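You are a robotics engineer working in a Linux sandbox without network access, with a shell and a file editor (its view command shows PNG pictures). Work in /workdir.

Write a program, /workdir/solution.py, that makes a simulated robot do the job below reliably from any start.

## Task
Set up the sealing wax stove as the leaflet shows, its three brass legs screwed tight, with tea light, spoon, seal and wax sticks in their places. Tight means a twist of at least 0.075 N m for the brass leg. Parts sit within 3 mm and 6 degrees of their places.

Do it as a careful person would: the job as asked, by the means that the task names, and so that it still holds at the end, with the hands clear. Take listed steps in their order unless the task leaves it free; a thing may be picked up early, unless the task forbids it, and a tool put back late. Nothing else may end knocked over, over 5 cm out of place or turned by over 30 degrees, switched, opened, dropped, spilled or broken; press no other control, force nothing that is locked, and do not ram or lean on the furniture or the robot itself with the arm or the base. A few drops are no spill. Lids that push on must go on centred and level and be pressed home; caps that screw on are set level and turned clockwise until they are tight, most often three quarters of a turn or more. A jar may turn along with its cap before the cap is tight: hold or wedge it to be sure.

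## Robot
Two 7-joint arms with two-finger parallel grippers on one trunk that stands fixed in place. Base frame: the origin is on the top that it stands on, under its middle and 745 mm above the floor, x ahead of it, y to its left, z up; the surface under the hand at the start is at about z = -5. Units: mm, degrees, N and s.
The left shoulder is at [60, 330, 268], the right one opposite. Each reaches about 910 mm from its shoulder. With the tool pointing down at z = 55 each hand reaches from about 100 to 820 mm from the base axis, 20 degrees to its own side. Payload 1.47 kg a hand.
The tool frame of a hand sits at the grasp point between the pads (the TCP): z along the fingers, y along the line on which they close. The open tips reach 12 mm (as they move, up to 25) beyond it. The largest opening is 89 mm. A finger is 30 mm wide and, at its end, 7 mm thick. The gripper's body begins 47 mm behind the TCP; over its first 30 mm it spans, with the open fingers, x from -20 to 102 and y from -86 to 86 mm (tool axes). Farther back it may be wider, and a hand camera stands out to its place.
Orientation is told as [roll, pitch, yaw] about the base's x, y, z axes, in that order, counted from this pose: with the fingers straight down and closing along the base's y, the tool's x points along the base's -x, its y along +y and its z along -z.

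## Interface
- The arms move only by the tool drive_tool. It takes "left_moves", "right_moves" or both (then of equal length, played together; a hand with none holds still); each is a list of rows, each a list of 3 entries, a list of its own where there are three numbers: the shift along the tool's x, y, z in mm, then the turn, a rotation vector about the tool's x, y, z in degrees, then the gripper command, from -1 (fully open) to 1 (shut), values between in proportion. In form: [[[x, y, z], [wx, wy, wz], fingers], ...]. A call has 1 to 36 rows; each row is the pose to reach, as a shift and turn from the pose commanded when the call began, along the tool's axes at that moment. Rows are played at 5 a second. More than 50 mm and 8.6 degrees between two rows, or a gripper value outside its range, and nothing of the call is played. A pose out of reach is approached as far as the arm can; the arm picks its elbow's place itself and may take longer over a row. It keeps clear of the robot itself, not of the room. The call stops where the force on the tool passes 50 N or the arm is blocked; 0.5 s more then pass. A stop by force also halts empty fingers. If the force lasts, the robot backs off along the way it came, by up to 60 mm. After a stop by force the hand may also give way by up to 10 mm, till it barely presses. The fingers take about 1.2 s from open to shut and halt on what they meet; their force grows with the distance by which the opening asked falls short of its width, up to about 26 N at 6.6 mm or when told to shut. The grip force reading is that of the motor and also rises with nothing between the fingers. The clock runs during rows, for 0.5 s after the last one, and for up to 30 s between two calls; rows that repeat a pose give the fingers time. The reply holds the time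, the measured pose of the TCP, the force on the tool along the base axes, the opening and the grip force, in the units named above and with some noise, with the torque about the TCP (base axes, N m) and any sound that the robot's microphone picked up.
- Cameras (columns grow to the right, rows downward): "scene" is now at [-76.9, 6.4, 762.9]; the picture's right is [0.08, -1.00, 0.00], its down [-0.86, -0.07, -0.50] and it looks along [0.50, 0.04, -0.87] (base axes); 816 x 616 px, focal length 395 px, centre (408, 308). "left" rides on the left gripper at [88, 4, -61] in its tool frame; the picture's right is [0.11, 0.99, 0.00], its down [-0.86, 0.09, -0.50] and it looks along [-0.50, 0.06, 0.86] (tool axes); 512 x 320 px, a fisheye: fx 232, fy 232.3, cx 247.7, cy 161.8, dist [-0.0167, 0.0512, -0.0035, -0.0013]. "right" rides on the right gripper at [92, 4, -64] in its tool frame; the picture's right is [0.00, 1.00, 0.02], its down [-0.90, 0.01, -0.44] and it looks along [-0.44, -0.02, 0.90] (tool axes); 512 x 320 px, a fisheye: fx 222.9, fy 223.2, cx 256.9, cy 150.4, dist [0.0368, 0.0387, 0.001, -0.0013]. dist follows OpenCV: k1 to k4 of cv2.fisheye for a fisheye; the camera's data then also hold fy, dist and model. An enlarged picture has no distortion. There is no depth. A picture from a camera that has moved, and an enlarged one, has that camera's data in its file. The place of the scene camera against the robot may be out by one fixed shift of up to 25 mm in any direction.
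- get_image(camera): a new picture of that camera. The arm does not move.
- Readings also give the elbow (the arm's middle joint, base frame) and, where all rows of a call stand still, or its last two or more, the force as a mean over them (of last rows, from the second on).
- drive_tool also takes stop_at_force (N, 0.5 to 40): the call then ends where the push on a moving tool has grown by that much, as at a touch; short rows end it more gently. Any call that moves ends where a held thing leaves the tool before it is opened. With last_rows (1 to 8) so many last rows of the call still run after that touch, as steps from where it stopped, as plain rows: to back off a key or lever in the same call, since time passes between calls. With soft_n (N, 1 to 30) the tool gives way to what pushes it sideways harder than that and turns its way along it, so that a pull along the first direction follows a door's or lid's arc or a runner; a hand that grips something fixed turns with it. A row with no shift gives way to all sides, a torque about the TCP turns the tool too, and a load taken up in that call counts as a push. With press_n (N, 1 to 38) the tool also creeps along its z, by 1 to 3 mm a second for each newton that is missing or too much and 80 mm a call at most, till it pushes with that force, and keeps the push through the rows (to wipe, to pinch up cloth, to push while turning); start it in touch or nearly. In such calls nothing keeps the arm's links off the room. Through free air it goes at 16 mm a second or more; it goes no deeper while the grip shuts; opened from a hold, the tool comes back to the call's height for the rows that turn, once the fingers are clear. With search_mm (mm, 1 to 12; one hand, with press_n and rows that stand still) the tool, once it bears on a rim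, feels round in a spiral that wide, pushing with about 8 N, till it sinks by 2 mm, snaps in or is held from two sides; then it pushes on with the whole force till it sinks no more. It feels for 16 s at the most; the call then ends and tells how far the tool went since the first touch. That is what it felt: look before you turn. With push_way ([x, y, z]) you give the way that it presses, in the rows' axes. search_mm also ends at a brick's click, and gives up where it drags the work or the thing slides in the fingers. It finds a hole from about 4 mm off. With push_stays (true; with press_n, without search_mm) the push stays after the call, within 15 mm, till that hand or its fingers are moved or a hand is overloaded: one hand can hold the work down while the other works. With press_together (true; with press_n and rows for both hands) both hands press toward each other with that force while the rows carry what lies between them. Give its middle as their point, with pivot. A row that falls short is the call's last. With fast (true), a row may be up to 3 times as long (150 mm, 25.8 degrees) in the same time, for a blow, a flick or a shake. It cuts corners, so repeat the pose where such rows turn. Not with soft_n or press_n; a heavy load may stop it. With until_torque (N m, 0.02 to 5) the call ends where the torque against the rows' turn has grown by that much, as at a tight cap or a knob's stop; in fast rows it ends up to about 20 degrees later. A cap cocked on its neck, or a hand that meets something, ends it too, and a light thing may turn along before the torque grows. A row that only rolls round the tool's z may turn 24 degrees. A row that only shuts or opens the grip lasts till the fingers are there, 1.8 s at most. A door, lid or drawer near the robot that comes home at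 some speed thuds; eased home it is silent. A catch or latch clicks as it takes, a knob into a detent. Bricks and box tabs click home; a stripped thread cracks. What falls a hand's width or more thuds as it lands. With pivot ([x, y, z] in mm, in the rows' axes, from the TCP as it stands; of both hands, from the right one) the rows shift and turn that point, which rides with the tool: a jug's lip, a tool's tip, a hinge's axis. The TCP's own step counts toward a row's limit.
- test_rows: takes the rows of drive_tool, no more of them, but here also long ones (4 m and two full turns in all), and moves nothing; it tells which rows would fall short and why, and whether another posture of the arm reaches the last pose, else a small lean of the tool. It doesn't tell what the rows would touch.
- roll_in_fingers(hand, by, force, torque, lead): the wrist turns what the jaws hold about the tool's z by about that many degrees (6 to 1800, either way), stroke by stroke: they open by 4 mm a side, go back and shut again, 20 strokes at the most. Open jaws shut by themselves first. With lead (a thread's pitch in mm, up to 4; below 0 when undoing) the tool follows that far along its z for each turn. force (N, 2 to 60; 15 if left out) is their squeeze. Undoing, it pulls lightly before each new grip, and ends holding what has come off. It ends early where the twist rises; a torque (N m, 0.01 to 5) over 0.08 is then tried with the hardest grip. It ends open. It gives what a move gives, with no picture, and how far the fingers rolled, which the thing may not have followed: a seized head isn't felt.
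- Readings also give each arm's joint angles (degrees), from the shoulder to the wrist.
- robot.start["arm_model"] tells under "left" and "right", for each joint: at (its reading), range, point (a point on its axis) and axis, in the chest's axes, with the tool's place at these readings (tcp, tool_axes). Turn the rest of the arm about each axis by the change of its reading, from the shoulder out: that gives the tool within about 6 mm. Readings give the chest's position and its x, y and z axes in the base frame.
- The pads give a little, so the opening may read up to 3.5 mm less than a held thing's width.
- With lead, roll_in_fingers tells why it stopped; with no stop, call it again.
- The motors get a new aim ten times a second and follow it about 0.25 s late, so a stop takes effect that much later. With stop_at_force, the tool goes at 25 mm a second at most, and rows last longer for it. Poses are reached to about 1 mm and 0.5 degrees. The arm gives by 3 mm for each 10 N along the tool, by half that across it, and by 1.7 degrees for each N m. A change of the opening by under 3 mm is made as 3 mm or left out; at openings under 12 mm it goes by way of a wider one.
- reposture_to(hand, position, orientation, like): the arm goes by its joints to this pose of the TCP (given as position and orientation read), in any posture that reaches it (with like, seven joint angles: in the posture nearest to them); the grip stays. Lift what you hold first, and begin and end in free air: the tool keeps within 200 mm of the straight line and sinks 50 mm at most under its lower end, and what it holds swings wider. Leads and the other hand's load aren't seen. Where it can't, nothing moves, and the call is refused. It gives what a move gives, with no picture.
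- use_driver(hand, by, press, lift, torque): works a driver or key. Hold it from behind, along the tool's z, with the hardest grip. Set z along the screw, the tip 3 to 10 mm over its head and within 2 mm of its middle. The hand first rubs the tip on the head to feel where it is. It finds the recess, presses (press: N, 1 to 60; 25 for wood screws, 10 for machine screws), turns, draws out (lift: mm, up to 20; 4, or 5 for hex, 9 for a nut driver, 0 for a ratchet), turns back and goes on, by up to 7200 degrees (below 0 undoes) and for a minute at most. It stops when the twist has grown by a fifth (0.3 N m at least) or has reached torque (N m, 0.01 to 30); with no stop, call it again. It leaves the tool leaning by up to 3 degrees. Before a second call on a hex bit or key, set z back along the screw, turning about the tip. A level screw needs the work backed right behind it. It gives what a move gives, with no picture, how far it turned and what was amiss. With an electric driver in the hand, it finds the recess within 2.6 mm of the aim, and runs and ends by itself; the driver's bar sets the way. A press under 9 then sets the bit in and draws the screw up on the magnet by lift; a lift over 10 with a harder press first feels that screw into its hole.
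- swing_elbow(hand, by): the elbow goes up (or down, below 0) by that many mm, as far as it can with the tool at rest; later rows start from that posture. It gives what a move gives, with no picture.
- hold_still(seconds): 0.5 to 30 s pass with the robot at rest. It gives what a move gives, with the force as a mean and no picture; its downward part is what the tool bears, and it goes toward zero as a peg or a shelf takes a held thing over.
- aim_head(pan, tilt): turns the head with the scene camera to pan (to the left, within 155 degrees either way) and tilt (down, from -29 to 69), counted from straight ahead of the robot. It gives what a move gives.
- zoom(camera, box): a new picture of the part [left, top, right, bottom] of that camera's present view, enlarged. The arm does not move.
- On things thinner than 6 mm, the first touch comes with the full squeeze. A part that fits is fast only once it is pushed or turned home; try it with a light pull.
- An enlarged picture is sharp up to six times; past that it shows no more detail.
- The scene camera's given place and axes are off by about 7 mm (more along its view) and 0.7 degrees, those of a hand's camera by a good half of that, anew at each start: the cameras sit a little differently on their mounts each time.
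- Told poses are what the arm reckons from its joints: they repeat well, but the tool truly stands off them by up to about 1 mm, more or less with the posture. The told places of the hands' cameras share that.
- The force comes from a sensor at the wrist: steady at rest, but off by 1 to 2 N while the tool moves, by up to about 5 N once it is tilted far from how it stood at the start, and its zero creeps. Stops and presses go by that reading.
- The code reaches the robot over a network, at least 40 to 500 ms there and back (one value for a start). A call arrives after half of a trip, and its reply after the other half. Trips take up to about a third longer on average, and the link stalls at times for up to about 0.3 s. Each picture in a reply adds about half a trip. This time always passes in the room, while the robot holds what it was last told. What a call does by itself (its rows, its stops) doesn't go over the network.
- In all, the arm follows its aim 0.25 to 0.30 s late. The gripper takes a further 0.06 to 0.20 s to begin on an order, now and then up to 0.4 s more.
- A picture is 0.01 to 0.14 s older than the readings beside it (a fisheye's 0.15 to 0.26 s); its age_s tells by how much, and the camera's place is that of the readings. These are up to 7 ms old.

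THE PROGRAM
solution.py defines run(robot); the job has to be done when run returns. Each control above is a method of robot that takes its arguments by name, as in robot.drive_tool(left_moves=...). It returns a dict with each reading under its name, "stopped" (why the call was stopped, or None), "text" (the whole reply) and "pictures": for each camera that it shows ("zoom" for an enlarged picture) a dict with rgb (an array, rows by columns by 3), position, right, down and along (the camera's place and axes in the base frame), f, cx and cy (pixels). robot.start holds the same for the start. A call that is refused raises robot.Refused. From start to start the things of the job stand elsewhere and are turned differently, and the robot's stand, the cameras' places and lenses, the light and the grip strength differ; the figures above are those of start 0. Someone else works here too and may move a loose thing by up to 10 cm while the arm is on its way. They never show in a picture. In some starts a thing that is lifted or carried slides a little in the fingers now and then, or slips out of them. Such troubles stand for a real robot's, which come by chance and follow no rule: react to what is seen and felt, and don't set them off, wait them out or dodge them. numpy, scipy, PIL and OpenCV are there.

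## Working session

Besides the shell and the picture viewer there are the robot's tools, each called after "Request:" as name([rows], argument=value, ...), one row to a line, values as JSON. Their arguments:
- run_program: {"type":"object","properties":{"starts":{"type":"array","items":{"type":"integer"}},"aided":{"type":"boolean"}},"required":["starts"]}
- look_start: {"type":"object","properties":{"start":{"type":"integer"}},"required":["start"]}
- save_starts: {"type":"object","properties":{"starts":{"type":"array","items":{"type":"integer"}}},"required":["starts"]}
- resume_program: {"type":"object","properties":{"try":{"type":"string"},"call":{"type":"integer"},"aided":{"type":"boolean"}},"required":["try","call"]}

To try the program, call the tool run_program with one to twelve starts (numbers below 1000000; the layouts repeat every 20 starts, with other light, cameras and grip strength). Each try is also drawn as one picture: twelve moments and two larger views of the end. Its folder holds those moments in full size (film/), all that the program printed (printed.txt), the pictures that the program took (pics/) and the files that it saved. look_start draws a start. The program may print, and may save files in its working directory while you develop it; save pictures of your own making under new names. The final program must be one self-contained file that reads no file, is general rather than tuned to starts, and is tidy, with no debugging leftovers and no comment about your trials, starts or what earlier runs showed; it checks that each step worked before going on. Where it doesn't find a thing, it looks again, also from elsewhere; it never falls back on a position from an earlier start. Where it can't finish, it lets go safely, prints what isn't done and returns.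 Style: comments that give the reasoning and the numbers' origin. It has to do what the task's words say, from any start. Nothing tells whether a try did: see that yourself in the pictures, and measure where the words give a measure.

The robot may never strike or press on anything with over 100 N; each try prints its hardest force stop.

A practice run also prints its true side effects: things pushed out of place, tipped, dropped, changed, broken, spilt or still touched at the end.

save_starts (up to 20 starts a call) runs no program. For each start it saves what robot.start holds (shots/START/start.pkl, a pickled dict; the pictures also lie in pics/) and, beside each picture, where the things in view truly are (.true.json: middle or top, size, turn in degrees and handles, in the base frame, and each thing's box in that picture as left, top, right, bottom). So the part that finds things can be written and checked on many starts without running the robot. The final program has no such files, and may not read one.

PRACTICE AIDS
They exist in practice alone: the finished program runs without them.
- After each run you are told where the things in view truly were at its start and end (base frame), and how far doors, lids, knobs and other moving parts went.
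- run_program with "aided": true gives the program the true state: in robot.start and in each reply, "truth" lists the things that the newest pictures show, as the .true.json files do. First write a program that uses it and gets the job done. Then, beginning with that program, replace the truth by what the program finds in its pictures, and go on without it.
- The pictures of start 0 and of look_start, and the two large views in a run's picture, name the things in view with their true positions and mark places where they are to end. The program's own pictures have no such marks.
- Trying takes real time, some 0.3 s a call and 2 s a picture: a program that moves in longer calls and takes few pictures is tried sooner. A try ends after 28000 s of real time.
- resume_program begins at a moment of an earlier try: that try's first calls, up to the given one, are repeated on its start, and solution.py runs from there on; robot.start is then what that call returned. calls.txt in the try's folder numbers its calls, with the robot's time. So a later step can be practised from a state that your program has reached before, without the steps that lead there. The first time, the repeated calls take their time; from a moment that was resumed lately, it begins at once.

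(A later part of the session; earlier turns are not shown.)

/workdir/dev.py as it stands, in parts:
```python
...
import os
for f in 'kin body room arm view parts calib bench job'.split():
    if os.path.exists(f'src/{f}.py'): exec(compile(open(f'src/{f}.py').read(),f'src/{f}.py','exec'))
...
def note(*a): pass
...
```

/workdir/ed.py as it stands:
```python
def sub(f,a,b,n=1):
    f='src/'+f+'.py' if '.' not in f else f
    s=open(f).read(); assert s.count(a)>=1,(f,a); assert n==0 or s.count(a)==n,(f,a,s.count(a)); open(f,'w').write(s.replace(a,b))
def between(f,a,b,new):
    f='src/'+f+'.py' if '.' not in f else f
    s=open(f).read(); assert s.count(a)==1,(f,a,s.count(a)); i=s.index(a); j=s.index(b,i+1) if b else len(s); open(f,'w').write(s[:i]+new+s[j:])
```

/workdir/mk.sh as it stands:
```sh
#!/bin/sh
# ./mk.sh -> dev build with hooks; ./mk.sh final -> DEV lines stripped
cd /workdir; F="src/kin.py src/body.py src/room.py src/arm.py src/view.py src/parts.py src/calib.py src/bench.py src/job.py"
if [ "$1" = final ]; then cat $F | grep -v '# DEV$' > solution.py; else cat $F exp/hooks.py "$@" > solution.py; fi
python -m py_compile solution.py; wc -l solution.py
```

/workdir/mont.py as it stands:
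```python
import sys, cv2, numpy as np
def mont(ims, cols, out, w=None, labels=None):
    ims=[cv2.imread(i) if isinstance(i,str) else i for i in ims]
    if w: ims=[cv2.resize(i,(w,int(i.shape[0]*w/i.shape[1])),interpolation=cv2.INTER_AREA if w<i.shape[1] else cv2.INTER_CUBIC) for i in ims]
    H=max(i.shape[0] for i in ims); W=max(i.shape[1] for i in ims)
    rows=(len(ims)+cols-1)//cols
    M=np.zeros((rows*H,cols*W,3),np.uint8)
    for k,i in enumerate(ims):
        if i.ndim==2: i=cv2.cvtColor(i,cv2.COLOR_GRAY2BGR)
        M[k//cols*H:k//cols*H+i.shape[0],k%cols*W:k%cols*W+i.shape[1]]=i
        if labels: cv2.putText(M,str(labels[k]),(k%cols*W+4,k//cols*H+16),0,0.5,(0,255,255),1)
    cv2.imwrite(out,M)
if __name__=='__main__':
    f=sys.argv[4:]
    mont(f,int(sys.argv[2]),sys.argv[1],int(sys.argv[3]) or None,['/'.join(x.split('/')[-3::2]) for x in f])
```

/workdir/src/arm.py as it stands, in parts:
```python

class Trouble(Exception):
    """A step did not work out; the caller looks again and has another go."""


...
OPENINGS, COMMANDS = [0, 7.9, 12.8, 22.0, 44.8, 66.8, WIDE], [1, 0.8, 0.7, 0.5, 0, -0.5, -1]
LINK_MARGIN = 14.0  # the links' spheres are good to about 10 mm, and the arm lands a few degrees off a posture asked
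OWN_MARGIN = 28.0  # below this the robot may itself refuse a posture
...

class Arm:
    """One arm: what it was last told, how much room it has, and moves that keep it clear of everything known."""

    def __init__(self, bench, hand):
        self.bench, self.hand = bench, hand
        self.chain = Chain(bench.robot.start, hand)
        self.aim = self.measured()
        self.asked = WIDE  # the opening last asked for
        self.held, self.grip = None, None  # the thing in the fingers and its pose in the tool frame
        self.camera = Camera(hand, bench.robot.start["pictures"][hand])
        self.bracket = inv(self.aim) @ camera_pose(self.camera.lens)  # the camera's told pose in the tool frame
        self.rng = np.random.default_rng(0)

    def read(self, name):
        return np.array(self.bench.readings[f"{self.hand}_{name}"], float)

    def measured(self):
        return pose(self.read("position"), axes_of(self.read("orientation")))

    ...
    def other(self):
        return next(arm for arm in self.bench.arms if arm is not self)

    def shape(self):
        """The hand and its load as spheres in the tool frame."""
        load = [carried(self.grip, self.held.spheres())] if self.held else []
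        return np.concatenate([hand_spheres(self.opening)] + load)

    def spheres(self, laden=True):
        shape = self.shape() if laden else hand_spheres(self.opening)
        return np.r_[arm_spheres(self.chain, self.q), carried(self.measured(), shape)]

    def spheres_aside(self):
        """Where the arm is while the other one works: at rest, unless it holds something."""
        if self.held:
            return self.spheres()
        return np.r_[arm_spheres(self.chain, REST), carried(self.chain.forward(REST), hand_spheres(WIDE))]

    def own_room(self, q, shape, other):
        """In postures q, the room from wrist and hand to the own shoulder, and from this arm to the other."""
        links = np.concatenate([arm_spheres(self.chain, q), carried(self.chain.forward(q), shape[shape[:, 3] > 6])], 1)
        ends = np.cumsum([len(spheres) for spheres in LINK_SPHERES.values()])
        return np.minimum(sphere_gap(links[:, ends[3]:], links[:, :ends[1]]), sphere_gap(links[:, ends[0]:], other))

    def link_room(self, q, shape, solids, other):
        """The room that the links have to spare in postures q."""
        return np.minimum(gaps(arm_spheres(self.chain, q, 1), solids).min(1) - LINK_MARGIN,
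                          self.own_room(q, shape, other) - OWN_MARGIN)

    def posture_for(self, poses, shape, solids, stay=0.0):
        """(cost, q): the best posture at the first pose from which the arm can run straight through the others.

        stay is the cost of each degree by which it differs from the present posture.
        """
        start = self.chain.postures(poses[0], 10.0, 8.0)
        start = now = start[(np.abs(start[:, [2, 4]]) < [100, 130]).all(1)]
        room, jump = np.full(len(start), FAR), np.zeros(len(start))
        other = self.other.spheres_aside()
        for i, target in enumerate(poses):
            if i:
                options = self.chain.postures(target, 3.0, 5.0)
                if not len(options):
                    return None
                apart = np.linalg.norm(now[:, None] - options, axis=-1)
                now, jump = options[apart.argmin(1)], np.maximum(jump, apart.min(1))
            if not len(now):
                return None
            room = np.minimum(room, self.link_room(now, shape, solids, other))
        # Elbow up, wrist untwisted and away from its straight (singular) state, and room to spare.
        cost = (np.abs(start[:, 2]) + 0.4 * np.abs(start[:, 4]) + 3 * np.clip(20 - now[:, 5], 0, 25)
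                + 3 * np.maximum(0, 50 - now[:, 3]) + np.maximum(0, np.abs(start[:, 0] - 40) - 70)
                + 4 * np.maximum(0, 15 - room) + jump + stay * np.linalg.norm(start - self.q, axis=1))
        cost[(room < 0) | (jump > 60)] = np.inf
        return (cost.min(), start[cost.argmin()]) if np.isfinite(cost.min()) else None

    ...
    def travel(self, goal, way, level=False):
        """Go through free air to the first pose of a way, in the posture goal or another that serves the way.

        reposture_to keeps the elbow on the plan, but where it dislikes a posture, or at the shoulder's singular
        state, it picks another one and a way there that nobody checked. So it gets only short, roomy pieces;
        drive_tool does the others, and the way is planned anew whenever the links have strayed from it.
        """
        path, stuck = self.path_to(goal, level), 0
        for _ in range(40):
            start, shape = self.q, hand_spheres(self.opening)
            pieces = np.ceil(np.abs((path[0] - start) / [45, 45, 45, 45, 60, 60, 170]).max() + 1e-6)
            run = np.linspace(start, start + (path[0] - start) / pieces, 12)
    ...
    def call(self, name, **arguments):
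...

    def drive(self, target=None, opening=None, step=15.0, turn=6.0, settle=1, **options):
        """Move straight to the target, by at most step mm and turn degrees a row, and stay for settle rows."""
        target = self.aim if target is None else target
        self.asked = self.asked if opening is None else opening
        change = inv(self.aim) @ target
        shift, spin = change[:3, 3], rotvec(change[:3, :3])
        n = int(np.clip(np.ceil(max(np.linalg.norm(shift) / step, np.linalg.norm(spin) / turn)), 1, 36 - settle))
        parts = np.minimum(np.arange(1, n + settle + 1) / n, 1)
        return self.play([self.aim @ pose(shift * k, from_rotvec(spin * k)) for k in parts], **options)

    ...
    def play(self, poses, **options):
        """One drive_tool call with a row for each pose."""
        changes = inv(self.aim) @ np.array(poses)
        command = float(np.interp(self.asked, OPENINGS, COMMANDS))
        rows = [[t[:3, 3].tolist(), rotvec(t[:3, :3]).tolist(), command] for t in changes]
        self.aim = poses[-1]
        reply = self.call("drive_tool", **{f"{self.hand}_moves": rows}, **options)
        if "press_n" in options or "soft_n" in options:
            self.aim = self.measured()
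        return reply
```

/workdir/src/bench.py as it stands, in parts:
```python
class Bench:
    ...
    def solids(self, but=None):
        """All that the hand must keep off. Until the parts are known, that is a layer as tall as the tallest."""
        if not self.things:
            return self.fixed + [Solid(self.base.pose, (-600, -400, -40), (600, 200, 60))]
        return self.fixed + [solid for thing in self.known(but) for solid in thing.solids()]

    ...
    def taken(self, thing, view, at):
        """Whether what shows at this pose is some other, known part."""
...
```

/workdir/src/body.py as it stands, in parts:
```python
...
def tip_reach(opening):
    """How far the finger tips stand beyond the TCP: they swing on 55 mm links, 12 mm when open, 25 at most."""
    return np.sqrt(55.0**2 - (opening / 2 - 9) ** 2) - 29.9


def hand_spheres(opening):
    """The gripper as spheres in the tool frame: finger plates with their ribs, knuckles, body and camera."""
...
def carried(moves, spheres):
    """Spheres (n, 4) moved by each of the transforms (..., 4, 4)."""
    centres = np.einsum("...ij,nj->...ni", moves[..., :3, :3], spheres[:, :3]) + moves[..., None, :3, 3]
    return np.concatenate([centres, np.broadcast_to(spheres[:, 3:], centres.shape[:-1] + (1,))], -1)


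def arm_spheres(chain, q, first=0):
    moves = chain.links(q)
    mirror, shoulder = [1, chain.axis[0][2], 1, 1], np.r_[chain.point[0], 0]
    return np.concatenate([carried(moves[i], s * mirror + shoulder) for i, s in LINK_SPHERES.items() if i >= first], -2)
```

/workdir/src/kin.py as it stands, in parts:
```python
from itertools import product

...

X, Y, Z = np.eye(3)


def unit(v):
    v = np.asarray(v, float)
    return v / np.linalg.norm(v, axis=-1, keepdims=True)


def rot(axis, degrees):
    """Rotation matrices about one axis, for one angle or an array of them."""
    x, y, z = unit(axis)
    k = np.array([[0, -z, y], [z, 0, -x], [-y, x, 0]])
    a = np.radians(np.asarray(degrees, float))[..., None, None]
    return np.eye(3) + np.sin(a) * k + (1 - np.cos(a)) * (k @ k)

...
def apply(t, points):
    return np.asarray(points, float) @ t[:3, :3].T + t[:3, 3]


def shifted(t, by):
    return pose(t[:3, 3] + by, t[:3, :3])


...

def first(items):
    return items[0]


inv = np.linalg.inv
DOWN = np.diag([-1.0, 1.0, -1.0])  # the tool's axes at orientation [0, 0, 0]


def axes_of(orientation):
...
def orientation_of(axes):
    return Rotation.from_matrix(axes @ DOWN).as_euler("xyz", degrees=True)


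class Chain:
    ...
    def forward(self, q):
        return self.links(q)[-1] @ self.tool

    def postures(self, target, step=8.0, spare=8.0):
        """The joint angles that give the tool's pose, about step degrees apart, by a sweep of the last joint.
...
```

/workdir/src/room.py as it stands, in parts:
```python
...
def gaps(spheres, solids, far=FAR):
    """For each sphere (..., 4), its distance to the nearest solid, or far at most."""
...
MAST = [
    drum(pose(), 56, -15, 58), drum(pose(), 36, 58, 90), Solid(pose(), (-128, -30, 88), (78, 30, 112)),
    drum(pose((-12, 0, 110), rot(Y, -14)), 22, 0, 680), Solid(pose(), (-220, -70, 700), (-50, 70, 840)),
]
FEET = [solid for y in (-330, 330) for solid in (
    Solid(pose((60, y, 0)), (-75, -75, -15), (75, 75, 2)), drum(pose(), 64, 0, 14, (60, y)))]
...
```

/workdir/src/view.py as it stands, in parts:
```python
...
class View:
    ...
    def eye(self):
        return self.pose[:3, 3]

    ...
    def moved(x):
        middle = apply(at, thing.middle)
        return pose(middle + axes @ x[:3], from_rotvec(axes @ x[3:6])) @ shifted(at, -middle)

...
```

```bash
cd /workdir && grep -B5 -A12 -E "^#[0-9]+ zero" runs/014_start120/log.txt | tail -18 | cut -c1-250; cat runs/0*/log.txt | grep "roll_" | grep -v "torque asked" | cut -c1-220 | head -3
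```

```text
    367 drive l 1117.6 [335.0, 65.6, 77.0] [0.2, 0.2, 129.1] F [0.6, 0.0, 0.2] [-0.01, 0.1, -0.03] w 24.8 0.1 q7 -7.4   
    368 drive l 1119.2 [336.1, 65.7, 78.2] [0.2, 0.2, 129.1] F [0.7, 0.0, 0.1] [0.0, 0.13, -0.04] w 24.8 0.0 q7 -7.6   
    369 roll_ l 1188.5 [335.2, 66.6, 74.8] [0.3, 0.8, 81.7] F [0.6, -0.3, -0.2] [0.05, 0.1, -0.03] w 22.8 0.1 q7 -56.3  ['fingers rolled: 990.0', 'strokes: 8', 'stopped: the twist at the wrist rose to the torque asked for'] S
#369 roll keys ['stopped', 'text', 'time_s', 'chest position', 'chest axes', 'head pan, tilt', 'fingers rolled', 'strokes', 'truth', 'pictures'] the twist at the wrist rose to the torque asked for
    370 drive l 1189.8 [335.2, 66.6, 74.7] [0.3, 0.8, 81.7] F [0.5, -0.2, -0.1] [0.04, 0.09, -0.03] w 22.8 0.1 q7 -56.3   
#371 zero [ 0.07  0.11 -0.03]
    372 drive l 1194.6 [335.2, 66.6, 74.7] [0.3, 0.8, 81.7] F [0.6, -0.5, 0.1] [0.06, 0.09, -0.03] w 14.7 25.0 q7 -56.4   
    373 drive l 1196.3 [335.3, 66.6, 74.7] [0.2, 0.7, 76.7] F [1.0, -0.2, 0.2] [0.06, 0.16, -0.11] w 14.7 24.8 q7 -61.2  ['stopped in row 3 (left hand): the torque grew by the amount asked'] S
    374 drive l 1197.7 [335.3, 66.6, 74.7] [0.1, 0.7, 75.2] F [1.3, 0.0, 0.4] [0.0, 0.16, -0.16] w 14.7 24.9 q7 -62.6  ['stopped in row 3 (left hand): the torque grew by the amount asked'] S
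    375 drive l 1199.0 [335.4, 66.7, 74.7] [0.1, 0.7, 73.7] F [0.8, 0.0, 0.1] [0.03, 0.12, -0.14] w 14.7 24.5 q7 -64.2  ['stopped in row 3 (left hand): the torque grew by the amount asked'] S
    376 drive l 1200.3 [335.4, 66.6, 74.7] [0.0, 0.7, 72.5] F [0.5, -0.2, 0.3] [0.05, 0.08, -0.14] w 14.7 25.0 q7 -65.3  ['stopped in row 3 (left hand): the torque grew by the amount asked'] S
    377 drive l 1201.6 [335.6, 66.8, 74.7] [0.0, 0.7, 66.1] F [0.9, 0.1, 0.1] [0.05, 0.13, 0.08] w 14.7 24.8 q7 -71.8   
    378 drive l 1203.1 [335.7, 66.7, 74.7] [0.0, 0.7, 59.0] F [0.5, -0.2, 0.3] [0.04, 0.09, 0.15] w 14.7 24.4 q7 -78.9   
#379 twist [0.08 0.12 0.08]
#380 twist [0.04 0.13 0.04]
#381 twist [0.07 0.12 0.04]
#382 twist [0.06 0.11 0.03]
    383 drive l 1216.4 [335.7, 66.7, 74.7] [0.0, 0.7, 58.8] F [0.3, -0.3, 0.1] [0.04, 0.08, -0.04] w 30.8 0.0 q7 -79.1   
roll_ l 156.4 [318.7, 85.5, 79.0] [0.4, -0.2, -20.3] F [-0.1, -0.2, -0.1] [0.03, -0.01, 0.01] w 22.0 0.2  ['fingers rolled: 1010.0', 'strokes: 7']
    243 roll_ l 828.8 [320.0, 84.6, 74.8] [-0.4, -0.7, -14.4] F [0.0, -0.2, -0.1] [0.03, 0.0, 0.0] w 22.0 0.0 q7 -151.8  ['fingers rolled: 1110.0', 'strokes: 7'] 
    776 roll_ r 2170.2 [292.2, 34.4, 74.5] [0.0, -0.9, 80.6] F [0.7, 0.7, 0.3] [-0.15, 0.11, 0.07] w 21.6 0.1 q7 158.4  ['fingers rolled: 1000.0', 'strokes: 7'] 
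```

```bash
cd /workdir && sed -n '/^#485 /,/^#496 TROUBLE/p;/^#513 /,/^#526 TROUBLE/p' runs/014_start139/log.txt | cut -c1-175; python - <<'E'
import re,glob,numpy as np
for d in sorted(glob.glob('/workdir/runs/01[34]_start*')):
    F=[]
    for l in open(d+'/log.txt'):
        m=re.match(r'#(\d+) \[\d+\] (found|locate|near) (\D+) ([\d.]+) \[([^\]]*)\].*err \[([^\]]*)\]',l)
        if m:
            e=np.array(m.group(6).split(),float)
            if np.linalg.norm(e)>(12 if m.group(2)=='found' else 3.2): print(d[-3:],l.strip()[:120])
E
```

```text
#485 [41] near brass leg 0.81 [206.  333.9   1.4] tilt 89.5 err [ 0.  -0.1  0.4] tt 90
    486 drive l 1036.8 [201.5, 353.7, 45.8] [-0.2, 59.4, 103.5] F [0.3, 0.0, -0.7] [-0.09, 0.01, -0.06] w 29.1 0.1 q7 -134.5   
    487 drive l 1039.5 [201.2, 353.3, 28.1] [-0.2, 59.5, 103.5] F [0.2, 0.1, -0.6] [-0.08, 0.0, -0.04] w 29.1 0.0 q7 -129.8   
    488 drive l 1041.6 [201.2, 353.6, 46.2] [-0.2, 59.4, 103.5] F [0.3, 0.1, -0.7] [-0.1, 0.01, -0.06] w 29.6 0.1 q7 -117.6   
    489 drive l 1042.6 [201.2, 353.6, 46.2] [-0.2, 59.4, 103.5] F [0.2, 0.0, -0.7] [-0.1, 0.0, -0.04] w 29.6 0.1 q7 -117.6   
    490 drive l 1045.3 [201.1, 353.4, 28.1] [-0.2, 59.5, 103.5] F [0.2, 0.0, -0.4] [-0.06, 0.0, -0.03] w 29.1 0.0 q7 -113.4   
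    491 drive l 1047.4 [201.0, 353.9, 46.2] [-0.2, 59.4, 103.5] F [0.2, 0.0, -0.6] [-0.08, 0.0, -0.05] w 29.6 0.1 q7 -100.2   
    492 drive l 1048.4 [203.2, 353.7, 46.2] [-0.2, 59.5, 103.5] F [0.3, 0.1, -0.6] [-0.08, 0.01, -0.05] w 29.1 0.0 q7 -99.9   
    493 drive l 1050.9 [203.2, 354.1, 27.9] [-0.2, 59.5, 103.5] F [0.4, 0.0, -0.3] [-0.04, 0.02, -0.06] w 29.1 0.1 q7 -100.9   
    494 drive l 1052.5 [203.3, 354.0, 46.3] [-0.2, 59.4, 103.5] F [0.4, 0.0, -0.8] [-0.1, 0.01, -0.07] w 29.6 0.1 q7 -100.1   
    495 drive l 1053.5 [202.3, 353.9, 46.2] [-0.2, 59.5, 103.5] F [0.5, -0.1, -0.7] [-0.08, 0.01, -0.07] w 29.6 0.1 q7 -100.3   
    496 drive l 1055.2 [194.3, 387.1, 91.6] [-0.3, 59.4, 103.4] F [0.4, -0.1, -0.7] [-0.07, 0.01, -0.06] w 29.6 0.0 q7 -99.2   
#496 TROUBLE the fingers met something beside the brass leg
#513 [43] near brass leg 0.82 [206.  333.7   1.4] tilt 89.5 err [-0.  -0.3  0.4] tt 90
    514 drive l 1108.3 [201.8, 353.0, 45.9] [0.0, 59.4, 103.6] F [0.1, 0.2, -0.9] [-0.11, -0.01, -0.03] w 29.1 0.1 q7 -121.6   
    515 drive l 1111.0 [201.7, 352.6, 27.4] [0.1, 59.4, 103.6] F [0.2, 0.2, -0.7] [-0.1, -0.01, -0.03] w 29.1 0.0 q7 -117.1   
    516 drive l 1113.2 [201.7, 352.5, 46.6] [0.1, 59.4, 103.6] F [0.3, 0.3, -0.8] [-0.11, 0.0, -0.05] w 29.6 0.0 q7 -99.4   
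    517 drive l 1114.2 [201.8, 352.5, 46.5] [0.0, 59.4, 103.6] F [0.4, 0.2, -0.8] [-0.11, 0.01, -0.07] w 29.6 0.1 q7 -99.4   
    518 drive l 1116.7 [201.7, 352.5, 27.7] [0.1, 59.4, 103.6] F [0.2, 0.0, -0.8] [-0.09, -0.01, -0.02] w 29.1 0.2 q7 -100.5   
    519 drive l 1117.7 [201.6, 352.4, 33.2] [0.1, 59.4, 103.6] F [0.2, 0.1, -0.9] [-0.12, -0.01, -0.03] w 29.6 0.1 q7 -100.3  ["left hand out of reach, approached as far as th
    520 drive l 1118.8 [203.9, 353.3, 33.2] [0.0, 59.4, 103.6] F [0.2, 0.1, -0.8] [-0.1, -0.01, -0.03] w 29.1 0.1 q7 -100.0   
    521 drive l 1121.0 [203.9, 352.8, 19.6] [0.0, 59.4, 103.6] F [0.1, 0.2, 0.1] [-0.08, -0.01, -0.03] w 29.1 0.0 q7 -100.7  ['stopped in row 8 (left hand): touch'] S
    522 drive l 1122.4 [203.5, 350.5, 21.9] [0.1, 59.4, 103.6] F [0.2, 0.0, -0.7] [-0.08, 0.01, -0.04] w 29.1 0.0 q7 -100.6   
    523 drive l 1124.0 [203.6, 350.5, 21.9] [0.1, 59.4, 103.6] F [0.3, -0.1, -0.6] [-0.09, 0.01, -0.05] w 14.1 27.3 q7 -100.6   
    524 drive l 1125.7 [202.5, 350.1, 39.8] [0.1, 59.4, 103.6] F [0.2, 0.3, -1.1] [-0.08, 0.0, -0.05] w 14.1 27.1 q7 -100.0   
    525 drive l 1128.1 [193.3, 383.8, 84.2] [0.1, 59.3, 103.7] F [-0.7, 0.2, -1.9] [-0.14, -0.05, 0.03] w 14.1 26.7 q7 -99.6   
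#525 put brass leg False [318.26 114.    46.36] [  0. -30. 160.] open 29.81 q [ 32.5    8.95   2.56 127.89   7.45  72.43  11.  ]
    526 repos l 1130.6 [218.8, 485.1, 151.6] [26.0, 16.1, 144.8] F [0.4, 0.2, -0.5] [-0.06, 0.06, -0.03] w 2.9 0.2 q7 -63.9 dq 1 ['heard: thud', 'stopped (left hand): the held
#526 TROUBLE the brass leg slipped out of the fingers
102 #196 [23] found brass leg 0.75 [337.6 262.2  17.8] tilt 90.0 err [  1.6  24.2 -18.2] tt 0
102 #205 [25] found brass leg 0.61 [337.7 220.2  17.8] tilt 90.0 err [  1.7 -17.8 -18.2] tt 0
102 #315 [36] found brass leg 0.76 [337.8 264.4  17.8] tilt 90.0 err [  0.8  25.4 -18.2] tt 0
102 #598 [38] found brass leg 0.59 [319.1 214.4  17.8] tilt 90.0 err [-17.9 -24.6 -18.2] tt 0
102 #884 [62] locate stove ring 0.00 [320.6  51.7  78.7] tilt 0.0 err [-0.4  0.7  8.7] tt 52
102 #924 [63] found stove ring 0.33 [275.8  45.5  36.2] tilt 0.0 err [-45.2  -5.5 -33.8] tt 52
102 #930 [64] locate stove ring 0.00 [275.8  45.5  36.2] tilt 0.0 err [-45.2  -5.5 -33.8] tt 52
102 #1014 [65] found stove ring 0.31 [250.4  30.   15.5] tilt 0.0 err [-70.6 -21.  -54.5] tt 52
102 #1020 [66] locate stove ring 0.00 [250.4  30.   15.5] tilt 0.0 err [-70.6 -21.  -54.5] tt 52
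102 #1156 [67] found stove ring 0.33 [275.9  45.5  36.2] tilt 0.0 err [-45.1  -5.5 -33.8] tt 52
102 #1162 [68] locate stove ring 0.00 [275.9  45.5  36.2] tilt 0.0 err [-45.1  -5.5 -33.8] tt 52
102 #1291 [69] found stove ring 0.33 [276.   45.1  36.2] tilt 0.1 err [-45.   -5.9 -33.8] tt 52
102 #1297 [70] locate stove ring 0.13 [371.8 123.4  18.7] tilt 6.9 err [ 50.8  72.4 -51.3] tt 52
102 #1394 [71] found stove ring 0.31 [250.8  30.7  15.5] tilt 0.0 err [-70.2 -20.3 -54.5] tt 52
102 #1400 [72] locate stove ring 0.00 [250.8  30.7  15.5] tilt 0.0 err [-70.2 -20.3 -54.5] tt 52
102 #1676 [91] locate red wax stick 0.48 [ 247.4 -263.7   51.5] tilt 0.1 err [0.4 0.3 3.5] tt 0
102 #1686 [92] near red wax stick 0.38 [ 247.4 -265.6   51.5] tilt 0.1 err [ 0.4 -1.6  3.5] tt 0
113 #70 [11] found seal 0.77 [ 169.2 -242.5   30.1] tilt 0.2 err [  4.2  -3.5 -11.9] tt 0
113 #874 [85] locate spoon 0.38 [300.1 -52.8  57. ] tilt 16.0 err [ 3.1 -2.8 -5. ] tt 23
113 #884 [86] found spoon 0.61 [311.3 -52.5  37.7] tilt 2.0 err [ 14.3  -2.5 -24.3] tt 23
113 #890 [87] locate spoon 0.36 [257.7 -15.4  50.8] tilt 22.0 err [-39.3  34.6 -11.2] tt 23
113 #1001 [88] found spoon 0.60 [311.3 -52.6  37.7] tilt 2.0 err [ 14.3  -2.6 -24.3] tt 23
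113 #1094 [99] found spoon 0.65 [310.  -52.5  37.7] tilt 2.0 err [ 14.   -3.5 -24.3] tt 23
120 #77 [9] found seal 0.77 [ 213.3 -200.2   34.8] tilt 0.1 err [  5.3  -2.2 -11.2] tt 0
128 #46 [1] found blue wax stick 0.75 [ 205.3 -298.1   31.5] tilt 0.1 err [  4.3  -5.1 -10.5] tt 0
128 #71 [9] found blue wax stick 0.75 [ 205.3 -298.    30.6] tilt 0.1 err [  4.3  -5.  -11.4] tt 0
132 #44 [1] found seal 0.82 [141.4 199.4  27.6] tilt 0.2 err [  3.4   3.4 -16.4] tt 0
132 #70 [9] found seal 0.82 [141.6 199.1  32.5] tilt 0.2 err [  3.6   3.1 -11.5] tt 0
133 #69 [9] found seal 0.78 [ 168.5 -241.7   30.6] tilt 0.2 err [  3.5  -2.7 -11.4] tt 0
133 #506 [54] locate stove ring 0.00 [295.7  -8.4  75.3] tilt 0.0 err [-0.3  0.6  9.3] tt 51
133 #1099 [66] locate spoon 0.27 [302.5 -64.   56.3] tilt 14.8 err [  2.5 -14.  -19.7] tt 40
135 #70 [17] found brass leg 0.74 [222.  339.6  -1.4] tilt 90.0 err [  5.    5.6 -11.4] tt 90
139 #270 [32] found brass leg 0.59 [128.6 348.4   1.3] tilt 90.0 err [-73.4  50.4   0.3] tt 90
139 #277 [33] locate brass leg 0.00 [128.6 348.4   1.3] tilt 90.0 err [-73.4  50.4   0.3] tt 90
139 #330 [34] found brass leg 0.58 [229.4 280.2   1.3] tilt 90.0 err [ 27.4 -17.8   0.3] tt 90
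139 #338 [35] locate brass leg 0.22 [273.3 303.7   1.5] tilt 89.4 err [71.3  5.7  0.5] tt 90
```

```bash
cd /workdir && sed -n '/^#478 pick/,/^#485 /p' runs/014_start139/log.txt | sed 's/F \[.*\] w/w/' | cut -c1-250;  cat runs/014_start*/log.txt | grep -oE "\[[\"'][a-z].*\]" | sed -E 's/[0-9.]+//g; s/left|right//g' | sort | uniq -c | sort -rn | cut -c1-200 | head -20; grep -rh "joints allow\|the commanded" runs/*/printed.txt runs/*/log.txt 2>/dev/null | cut -c1-400 | sed -E 's/[0-9.]+//g' | sort | uniq -c | sort -rn | head -4
```

```text
#478 pick brass leg left [202.26 349.42  22.51] [  0.    59.54 103.68] open 29.81 q [   7.52  -35.73  -88.77  163.63   -1.57   69.95 -138.  ]
    479 drive l 1025.8 [230.7, 370.9, 171.2] [0.2, -0.1, -149.8] w 29.1 0.1 q7 14.3   
    480 repos l 1027.7 [237.8, 354.9, 161.3] [25.2, 6.9, 168.1] w 29.1 0.1 q7 -36.5 dq 0  
    481 repos l 1029.5 [230.0, 363.9, 132.8] [31.4, 36.4, 141.9] w 29.1 0.0 q7 -87.4 dq 0  
    482 repos l 1031.3 [194.4, 383.4, 85.9] [-0.2, 59.9, 103.7] w 29.6 0.1 q7 -137.7 dq 1  
    483 drive l 1034.2 [201.5, 353.7, 45.8] [-0.2, 59.4, 103.5] w 29.1 0.0 q7 -139.5  ["left hand out of reach, approached as far as the arm can: row 8 (row 8: the arm would meet the robot's body; s"] 
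#485 [41] near brass leg 0.81 [206.  333.9   1.4] tilt 89.5 err [ 0.  -0.1  0.4] tt 90
    187 ['stopped in row  ( hand): touch']
     19 ['stopped', 'text', 'time_s', 'chest position', 'chest axes', 'head pan, tilt', 'fingers rolled', 'strokes', 'truth', 'pictures']
     19 ['fingers rolled: ', 'strokes: ', 'stopped: the twist at the wrist rose to the torque asked for']
      8 ['stopped in row  ( hand): the held thing  the tool']
      5 ['fingers rolled: ', 'strokes: ']
      4 ['stopped in row  ( hand): the torque grew by the amount asked']
      3 ['heard: thud', 'stopped ( hand): the held thing  the tool']
      3 [" hand out of reach, approached as far as the arm can: row  (row : the arm would meet the robot's body; s"]
      2 ['stopped ( hand): the held thing  the tool']
      1 ['the  tool went since the first touch: [-, , -]', 'stopped in row  ( hand): it sank and bears again, or is held from two sides']
      1 ['the  tool went since the first touch: [, , -]', 'stopped in row  ( hand): it sank and bears again, or is held from two sides']
      4      drive r  [, -, ] [-, -, -] F [, , ] [-, , ] w   q   ["stopped in row  (right hand): the force on the tool changed by as much as was asked; the commanded pose now lies on the row's line, as far along as t"] S
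      4      drive r  [, -, ] [, -, ] F [, , ] [-, , ] w   q   ['stopped in row  (right hand): the torque grew by the amount asked; the commanded pose is now the measured one'] S
      3      drive l  [, , ] [-, , -] F [, , ] [-, , -] w   q   ['stops so far: , the hardest at  N', "stopped in row  (left hand): the force on the tool changed by as much as was asked; the commanded pose now lies on the row's line, as far along as th"] S
      3      drive l  [, , ] [, , ] F [-, , ] [-, -, ] w   q -  ["stopped in row  (left hand): the force on the tool changed by as much as was asked; the commanded pose now lies on the row's line, as far along as th"] S
```

```bash
cd /workdir && cat ed.py; echo ---; cat w1.py | head -40; echo ---; head -30 w2.py; ls *.pkl
```

```text
def sub(f,a,b,n=1):
    f='src/'+f+'.py' if '.' not in f else f
    s=open(f).read(); assert s.count(a)>=1,(f,a); assert n==0 or s.count(a)==n,(f,a,s.count(a)); open(f,'w').write(s.replace(a,b))
def between(f,a,b,new):
    f='src/'+f+'.py' if '.' not in f else f
    s=open(f).read(); assert s.count(a)==1,(f,a,s.count(a)); i=s.index(a); j=s.index(b,i+1) if b else len(s); open(f,'w').write(s[:i]+new+s[j:])
---
from dev import *
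for n in (113,102):
  for i,k in enumerate(keep(n)):
    if k['tag']=='near' and k['i']==4:
        b,t=kbench(k); g=inv(k['at'])@b.arms[0].measured(); print(n,i,np.degrees(np.arctan2(g[1,1],g[0,1]))%120)
---
from dev import *
K=keep(113); S={}
for i in (23,41,24,105,72,82,55,77):
    b,t=kbench(K[i]); a=min(b.arms,key=lambda a:a.measured()[2,3]); S[i]=(kviews(K[i])[1],a.measured())
def tri(obs):
    A=np.zeros((3,3)); B=np.zeros(3)
    for i,p in obs.items():
        v,T=S[i]; p=np.array(p)*616/390+[100,0]; e=apply(inv(T),v.eye); d=unit(apply(inv(T),v.on_level(p,0))-e); M=np.eye(3)-np.outer(d,d); A+=M; B+=M@e
    return np.linalg.solve(A,B)
print(tri({23:(163,181),41:(181,190),24:(150,100),105:(198,57)}),tri({23:(219,179),41:(240,187),24:(209,97),105:(256,54)}),tri({23:(157,125),41:(177,135),24:(143,48)}))
ims=[]
for i,(v,T) in S.items():
    im=bgr(v); C=np.array(list(product((-60,-20),(-17,17),(-120,-97)))); P=v.project(apply(T,C))
    for a in range(8):
        for b in range(a):
            if (C[a]!=C[b]).sum()==1: cv2.line(im,tuple(P[a].astype(int)),tuple(P[b].astype(int)),(0,255,255),1)
    c=P.mean(0); ims.append(cv2.warpAffine(im,np.array([[1,0,130-c[0]],[0,1,130-c[1]]]),(260,260)))
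mont(ims,8,'pics/m.png',200)
calib.pkl
```

```bash
cd /workdir && cp -r src old/src_run14
cat > src/route.py <<'E'


LINK_MARGIN = 14.0  # the links' spheres are good to about 10 mm, and the arm lands a few degrees off a posture asked
OWN_MARGIN = 28.0  # below this the robot may itself refuse a posture
TRAVEL_MARGIN = 22.0  # a part seen by the scene camera alone may be 12 mm off, and moves cut corners
REST = np.array([0.0, -25, 0, 125, 0, 80, 0])  # hand high and straight ahead of its shoulder, beside the board
STRIDE = np.array([35, 35, 35, 35, 45, 45, 120])  # the most that each joint turns in one call


class Route:
    """A way through free air for an arm and its load, from its present posture to a goal."""

    def __init__(self, arm, goal):
        self.arm, self.chain, self.ends = arm, arm.chain, np.array([arm.q, goal])
        self.shape, self.solids, self.other = arm.shape(), arm.bench.solids(), arm.other.spheres()
        self.short = np.minimum(self.room(self.ends) - 0.5, 0)

    def room(self, q):
        """For postures q, what is to spare round the links, round the hand, and in the lean of a load that spills."""
        tool, held = self.chain.forward(q), self.arm.held
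        level = tool[:, 2, :3] @ self.arm.grip[:3, 2] if held and held.spills else np.ones(len(q))
        return np.stack([self.arm.link_room(q, self.shape, self.solids, self.other),
                         gaps(carried(tool, self.shape), self.solids).min(1) - TRAVEL_MARGIN,
                         100 * (level - np.cos(np.radians(20)))], 1)

    def free(self, a, b):
        """Whether the straight run in joint space is clear. An end may itself be tight: near it, no tighter will do."""
        q = np.linspace(a, b, int(np.abs((b - a) * [1, 1, 1, 1, 0.6, 0.6, 0.3]).max() / 1.5) + 2)
        nearness = np.clip(1.2 - np.linalg.norm((q[:, None] - self.ends)[..., :6], axis=-1) / 25, 0, 1)
        return bool((self.room(q) >= (nearness[..., None] * self.short).min(1)).all())

    def low_ways(self):
        """Ways that keep a load low, as it may fall: the hand turns as in joint space while the load goes straight."""
        run = np.linspace(*self.ends, max(int(1.5 * np.abs(np.diff(self.ends, axis=0) / STRIDE).max()) + 2, 5))
        tools = self.chain.forward(run)
        places = (tools @ self.arm.grip)[:, :3, 3]
        shifts = np.linspace(places[0], places[-1], len(run)) - places
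        for lift, ahead in product((0, 35, 70, 110), (0, 70, 140)):
            options = [self.chain.postures(shifted(tool, shift + lift * Z + ahead * X), 3.0)
                       for tool, shift in zip(tools[1:-1], shifts[1:-1])]
            stops = [nearest(q[None], postures)[0] for q, postures in zip(run[1:-1], options) if len(postures)]
            yield [self.ends[0], *stops, self.ends[1]]

    def detour(self):
        """A way found by growing a random tree from each end, with its short cuts taken."""
        rng = self.arm.bench.rng
        low = np.maximum(np.minimum(self.ends.min(0), REST) - 35, self.chain.low + 8)
        high = np.minimum(np.maximum(self.ends.max(0), REST) + 35, self.chain.high - 8)
        trees = [[[end]] for end in self.ends]
        for i in range(400):
            q = rng.uniform(low, high)
            if i % 3 < 2:  # mostly postures with the hand high and pointing down
                q[1:6] = REST[1:6] + rng.uniform(-20, 25) * np.array([1, 0, -1, 0, 0])
                q[[3, 5]] += rng.uniform(-10, 15) * np.array([1, -1])
            met = []
            for tree in trees:
                branch = min(tree, key=lambda b: np.linalg.norm((b[-1] - q)[:6]))
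                if self.free(branch[-1], q):
                    tree.append(branch + [q])
                    met.append(tree[-1])
                elif self.free(branch[-1], 0.7 * branch[-1] + 0.3 * q):
                    tree.append(branch + [0.7 * branch[-1] + 0.3 * q])
            if len(met) == 2:
                way, kept = met[0] + met[1][-2::-1], [0]
                while kept[-1] < len(way) - 1:
                    at = kept[-1]
                    kept.append(next(j for j in range(len(way) - 1, at, -1) if j == at + 1 or self.free(way[at], way[j])))
                return [way[j] for j in kept]
        raise Trouble(f"no clear way for the {self.arm.hand} arm")

    def stops(self):
        """The postures on the way, both ends included, a stride apart at most."""
        for way in chain_of(self.low_ways() if self.arm.held else [], [list(self.ends)]):
            if all(map(self.free, way, way[1:])):
                break
        else:
            way = self.detour()
        return way[:1] + [q for a, b in zip(way, way[1:])
                          for q in np.linspace(a, b, int(np.abs((b - a) / STRIDE).max()) + 2)[1:]]

    def reposture(self, q, target):
        """Go to the next stop by the joints, which keeps the elbow on the plan; gives whether that was done.

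        In a tight or nearly singular posture reposture_to may pick a quite different one, so it is not asked there.
        """
        arm, run = self.arm, np.linspace(self.arm.q, q, 12)
        hand = hand_spheres(arm.opening)
        body = np.concatenate([arm_spheres(self.chain, run, 1), carried(self.chain.forward(run), hand)], 1)
        room = min(arm.own_room(run, hand, self.other).min(), gaps(body, MAST + FEET).min())
        if room < OWN_MARGIN + 10 or abs(q[1]) < 7 or abs(q[5]) < 10 or not self.free(arm.q, q):
            return False
        try:
            arm.move("reposture_to", target, hand=arm.hand, position=target[:3, 3].tolist(),
                     orientation=orientation_of(target[:3, :3]).tolist(), like=q.tolist())
        except Refusal:
            return False
        return True

    def glide(self, last, q, target):
        """Go to the next stop by drive_tool, if the elbow stays clear that way too; gives whether that was done."""
        track = [*self.chain.forward(np.linspace(last, q, min(int(np.abs(q - last).sum() / 6) + 3, 36)))[1:], target]
        room = self.arm.follow(self.arm.q[None], track[::-5][::-1], self.shape, self.solids, self.other)[0]
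        if room[0] < self.short[:, 0].min() - LINK_MARGIN / 2:
            return False
        self.arm.play(track)
        return True

    def take(self, end):
        """Go along the way to the tool pose end; gives False as soon as the arm cannot keep to it."""
        stops = self.stops()
        for last, q in zip(stops, stops[1:]):
            target = end if q is stops[-1] else self.chain.forward(q)
            if not (self.reposture(q, target) or self.glide(last, q, target)):
                return False
            if self.arm.bench.readings["stopped"]:
                raise Trouble(f"the {self.arm.hand} arm was stopped on its way")
            if np.linalg.norm((self.arm.measured() - target)[:3, 3]) > 4:
                return False
        return True
E
python - <<'E'
from ed import *
sub('kin','from itertools import product','from itertools import chain as chain_of, product')
sub('kin','''def first(items):
    return items[0]
''','''def first(items):
    return items[0]


def nearest(points, options):
    """For each point, the nearest of the options."""
    return options[np.linalg.norm(points[:, None] - options, axis=-1).argmin(1)]
''')
sub('kin','''X, Y, Z = np.eye(3)
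''','''X, Y, Z = np.eye(3)


class Trouble(Exception):
    """A step did not work out; the program clears its hands, looks again and has another go."""


class Refusal(Trouble):
    """The robot refused a call, and nothing moved."""


class Slip(Trouble):
    """A held part has left its place in the fingers."""
''')
between('arm','\n\nclass Trouble','WIDE = ','\n\n')
between('arm','LINK_MARGIN = 14','\n\nclass Arm','')
sub('arm','        self.rng = np.random.default_rng(0)\n','')
between('arm','    def posture_for(','    def drive(','''    def follow(self, now, poses, shape, solids, other):
        """(least room, largest jump, end) from each of the postures now, as drive_tool takes it through the poses.

        drive_tool moves the joints as little as it can.
        """
        room, jump = self.link_room(now, shape, solids, other), np.zeros(len(now))
        for target in poses:
            options = self.chain.postures(target, 3.0, 5.0)
            if not len(options):
                return room - np.inf, jump, now
            before, now = now, nearest(now, options)
            jump = np.maximum(jump, np.linalg.norm(now - before, axis=1))
            room = np.minimum(room, self.link_room(now, shape, solids, other))
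        return room, jump, now

    def posture_for(self, way, shape, solids):
        """(cost, q): the best posture at a way's first pose from which the arm can run through the others, or None."""
        start = self.chain.postures(way[0], 10.0, 8.0)
        start = start[(np.abs(start[:, [1, 2, 4, 5]]) < [65, 100, 130, 130]).all(1)]  # no contortions
        if not len(start):
            return None
        room, jump, end = self.follow(start, way[1:], shape, solids, self.other.spheres_aside())
        # Elbow up, wrist untwisted and away from its straight (singular) state, and room to spare.
        cost = (np.abs(start[:, 2]) + 0.4 * np.abs(start[:, 4]) + 3 * np.clip(20 - end[:, 5], 0, 25)
                + 3 * np.maximum(0, 50 - end[:, 3]) + np.maximum(0, np.abs(start[:, 0] - 40) - 70)
                + 4 * np.maximum(0, 15 - room) + jump)
        cost[(room < 0) | (jump > 60)] = np.inf
        return (cost.min(), start[cost.argmin()]) if np.isfinite(cost.min()) else None

    def travel(self, goal, way):
        """Go through free air to the first pose of a way, in the posture goal or another that serves the way."""
        for _ in range(5):
            route = Route(self, goal)
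            if route.take(way[0]):
                strayed = np.abs(arm_spheres(self.chain, self.q, 2) - arm_spheres(self.chain, goal, 2)).max()
                room = self.follow(self.q[None], way[1:], route.shape, route.solids, route.other)[0]
                if strayed < LINK_MARGIN / 2 or room[0] > -LINK_MARGIN / 2:
                    return
            note("replan", self.q, goal)  # DEV
        raise Trouble(f"the {self.hand} arm does not keep to its way")

    def rest(self):
        """Make way for the other arm and for the scene camera."""
        goal = np.r_[REST[:6], np.clip(self.q[6], -150, 150)]
        if not self.held and np.abs(self.q - goal)[:6].max() > 8:
            self.travel(goal, [self.chain.forward(goal)])

    def move(self, name, target, **arguments):
        """One call that moves the arm to a target, or with None to wherever the call ends."""
        reply = self.bench.call(name, **arguments)
        cut_short = target is None or reply["stopped"] or "out of reach" in reply["text"]
        self.aim = self.measured() if cut_short else target
        if self.held and self.opening < self.asked + 3:
            self.slipped()
        return reply

    def slipped(self):
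        """The fingers have closed further than the held part lets them: it has fallen, or hangs by a thin end."""
        thing, tool = self.held, self.measured()
        self.bench.call("hold_still", seconds=2)
        if self.opening > 3 and self.read("gripper_force") > 10:
            slide = apply(self.grip, thing.points)[:, 2].min() - tip_reach(self.opening) + 7  # a leg's pin is 9 mm long
            self.grip, self.asked = shifted(self.grip, -slide * Z), 0
        else:
            self.held, thing.lost_at = None, apply(tool @ self.grip, thing.middle)
        raise Slip(f"the {thing.name} slipped")

''')
sub('arm','''        self.aim = poses[-1]
        reply = self.call("drive_tool", **{f"{self.hand}_moves": rows}, **options)
        if "press_n" in options or "soft_n" in options:
            self.aim = self.measured()
        return reply''','''        return self.move("drive_tool", None if "press_n" in options else poses[-1],
                         **{f"{self.hand}_moves": rows}, **options)''')
sub('mk.sh','src/arm.py','src/route.py src/arm.py')
sub('dev.py','room arm','room route arm')
E
grep -n "\.call(" src/*.py | cut -c1-140
```

```text
src/arm.py:113:        reply = self.bench.call(name, **arguments)
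src/arm.py:123:        self.bench.call("hold_still", seconds=2)
src/bench.py:45:            arm.call("hold_still", seconds=0.5)  # a picture is up to a quarter second older than the readings
src/bench.py:48:        reply = self.call("zoom", camera=camera.name, box=camera.box(told, centre, radius))
src/job.py:268:        reply = arm.call("roll_in_fingers", hand=arm.hand, by=1800, lead=leg.scale, torque=0.1)
src/job.py:276:    arm.call("hold_still", seconds=2)
src/job.py:282:        arm.call("hold_still", seconds=2)
```

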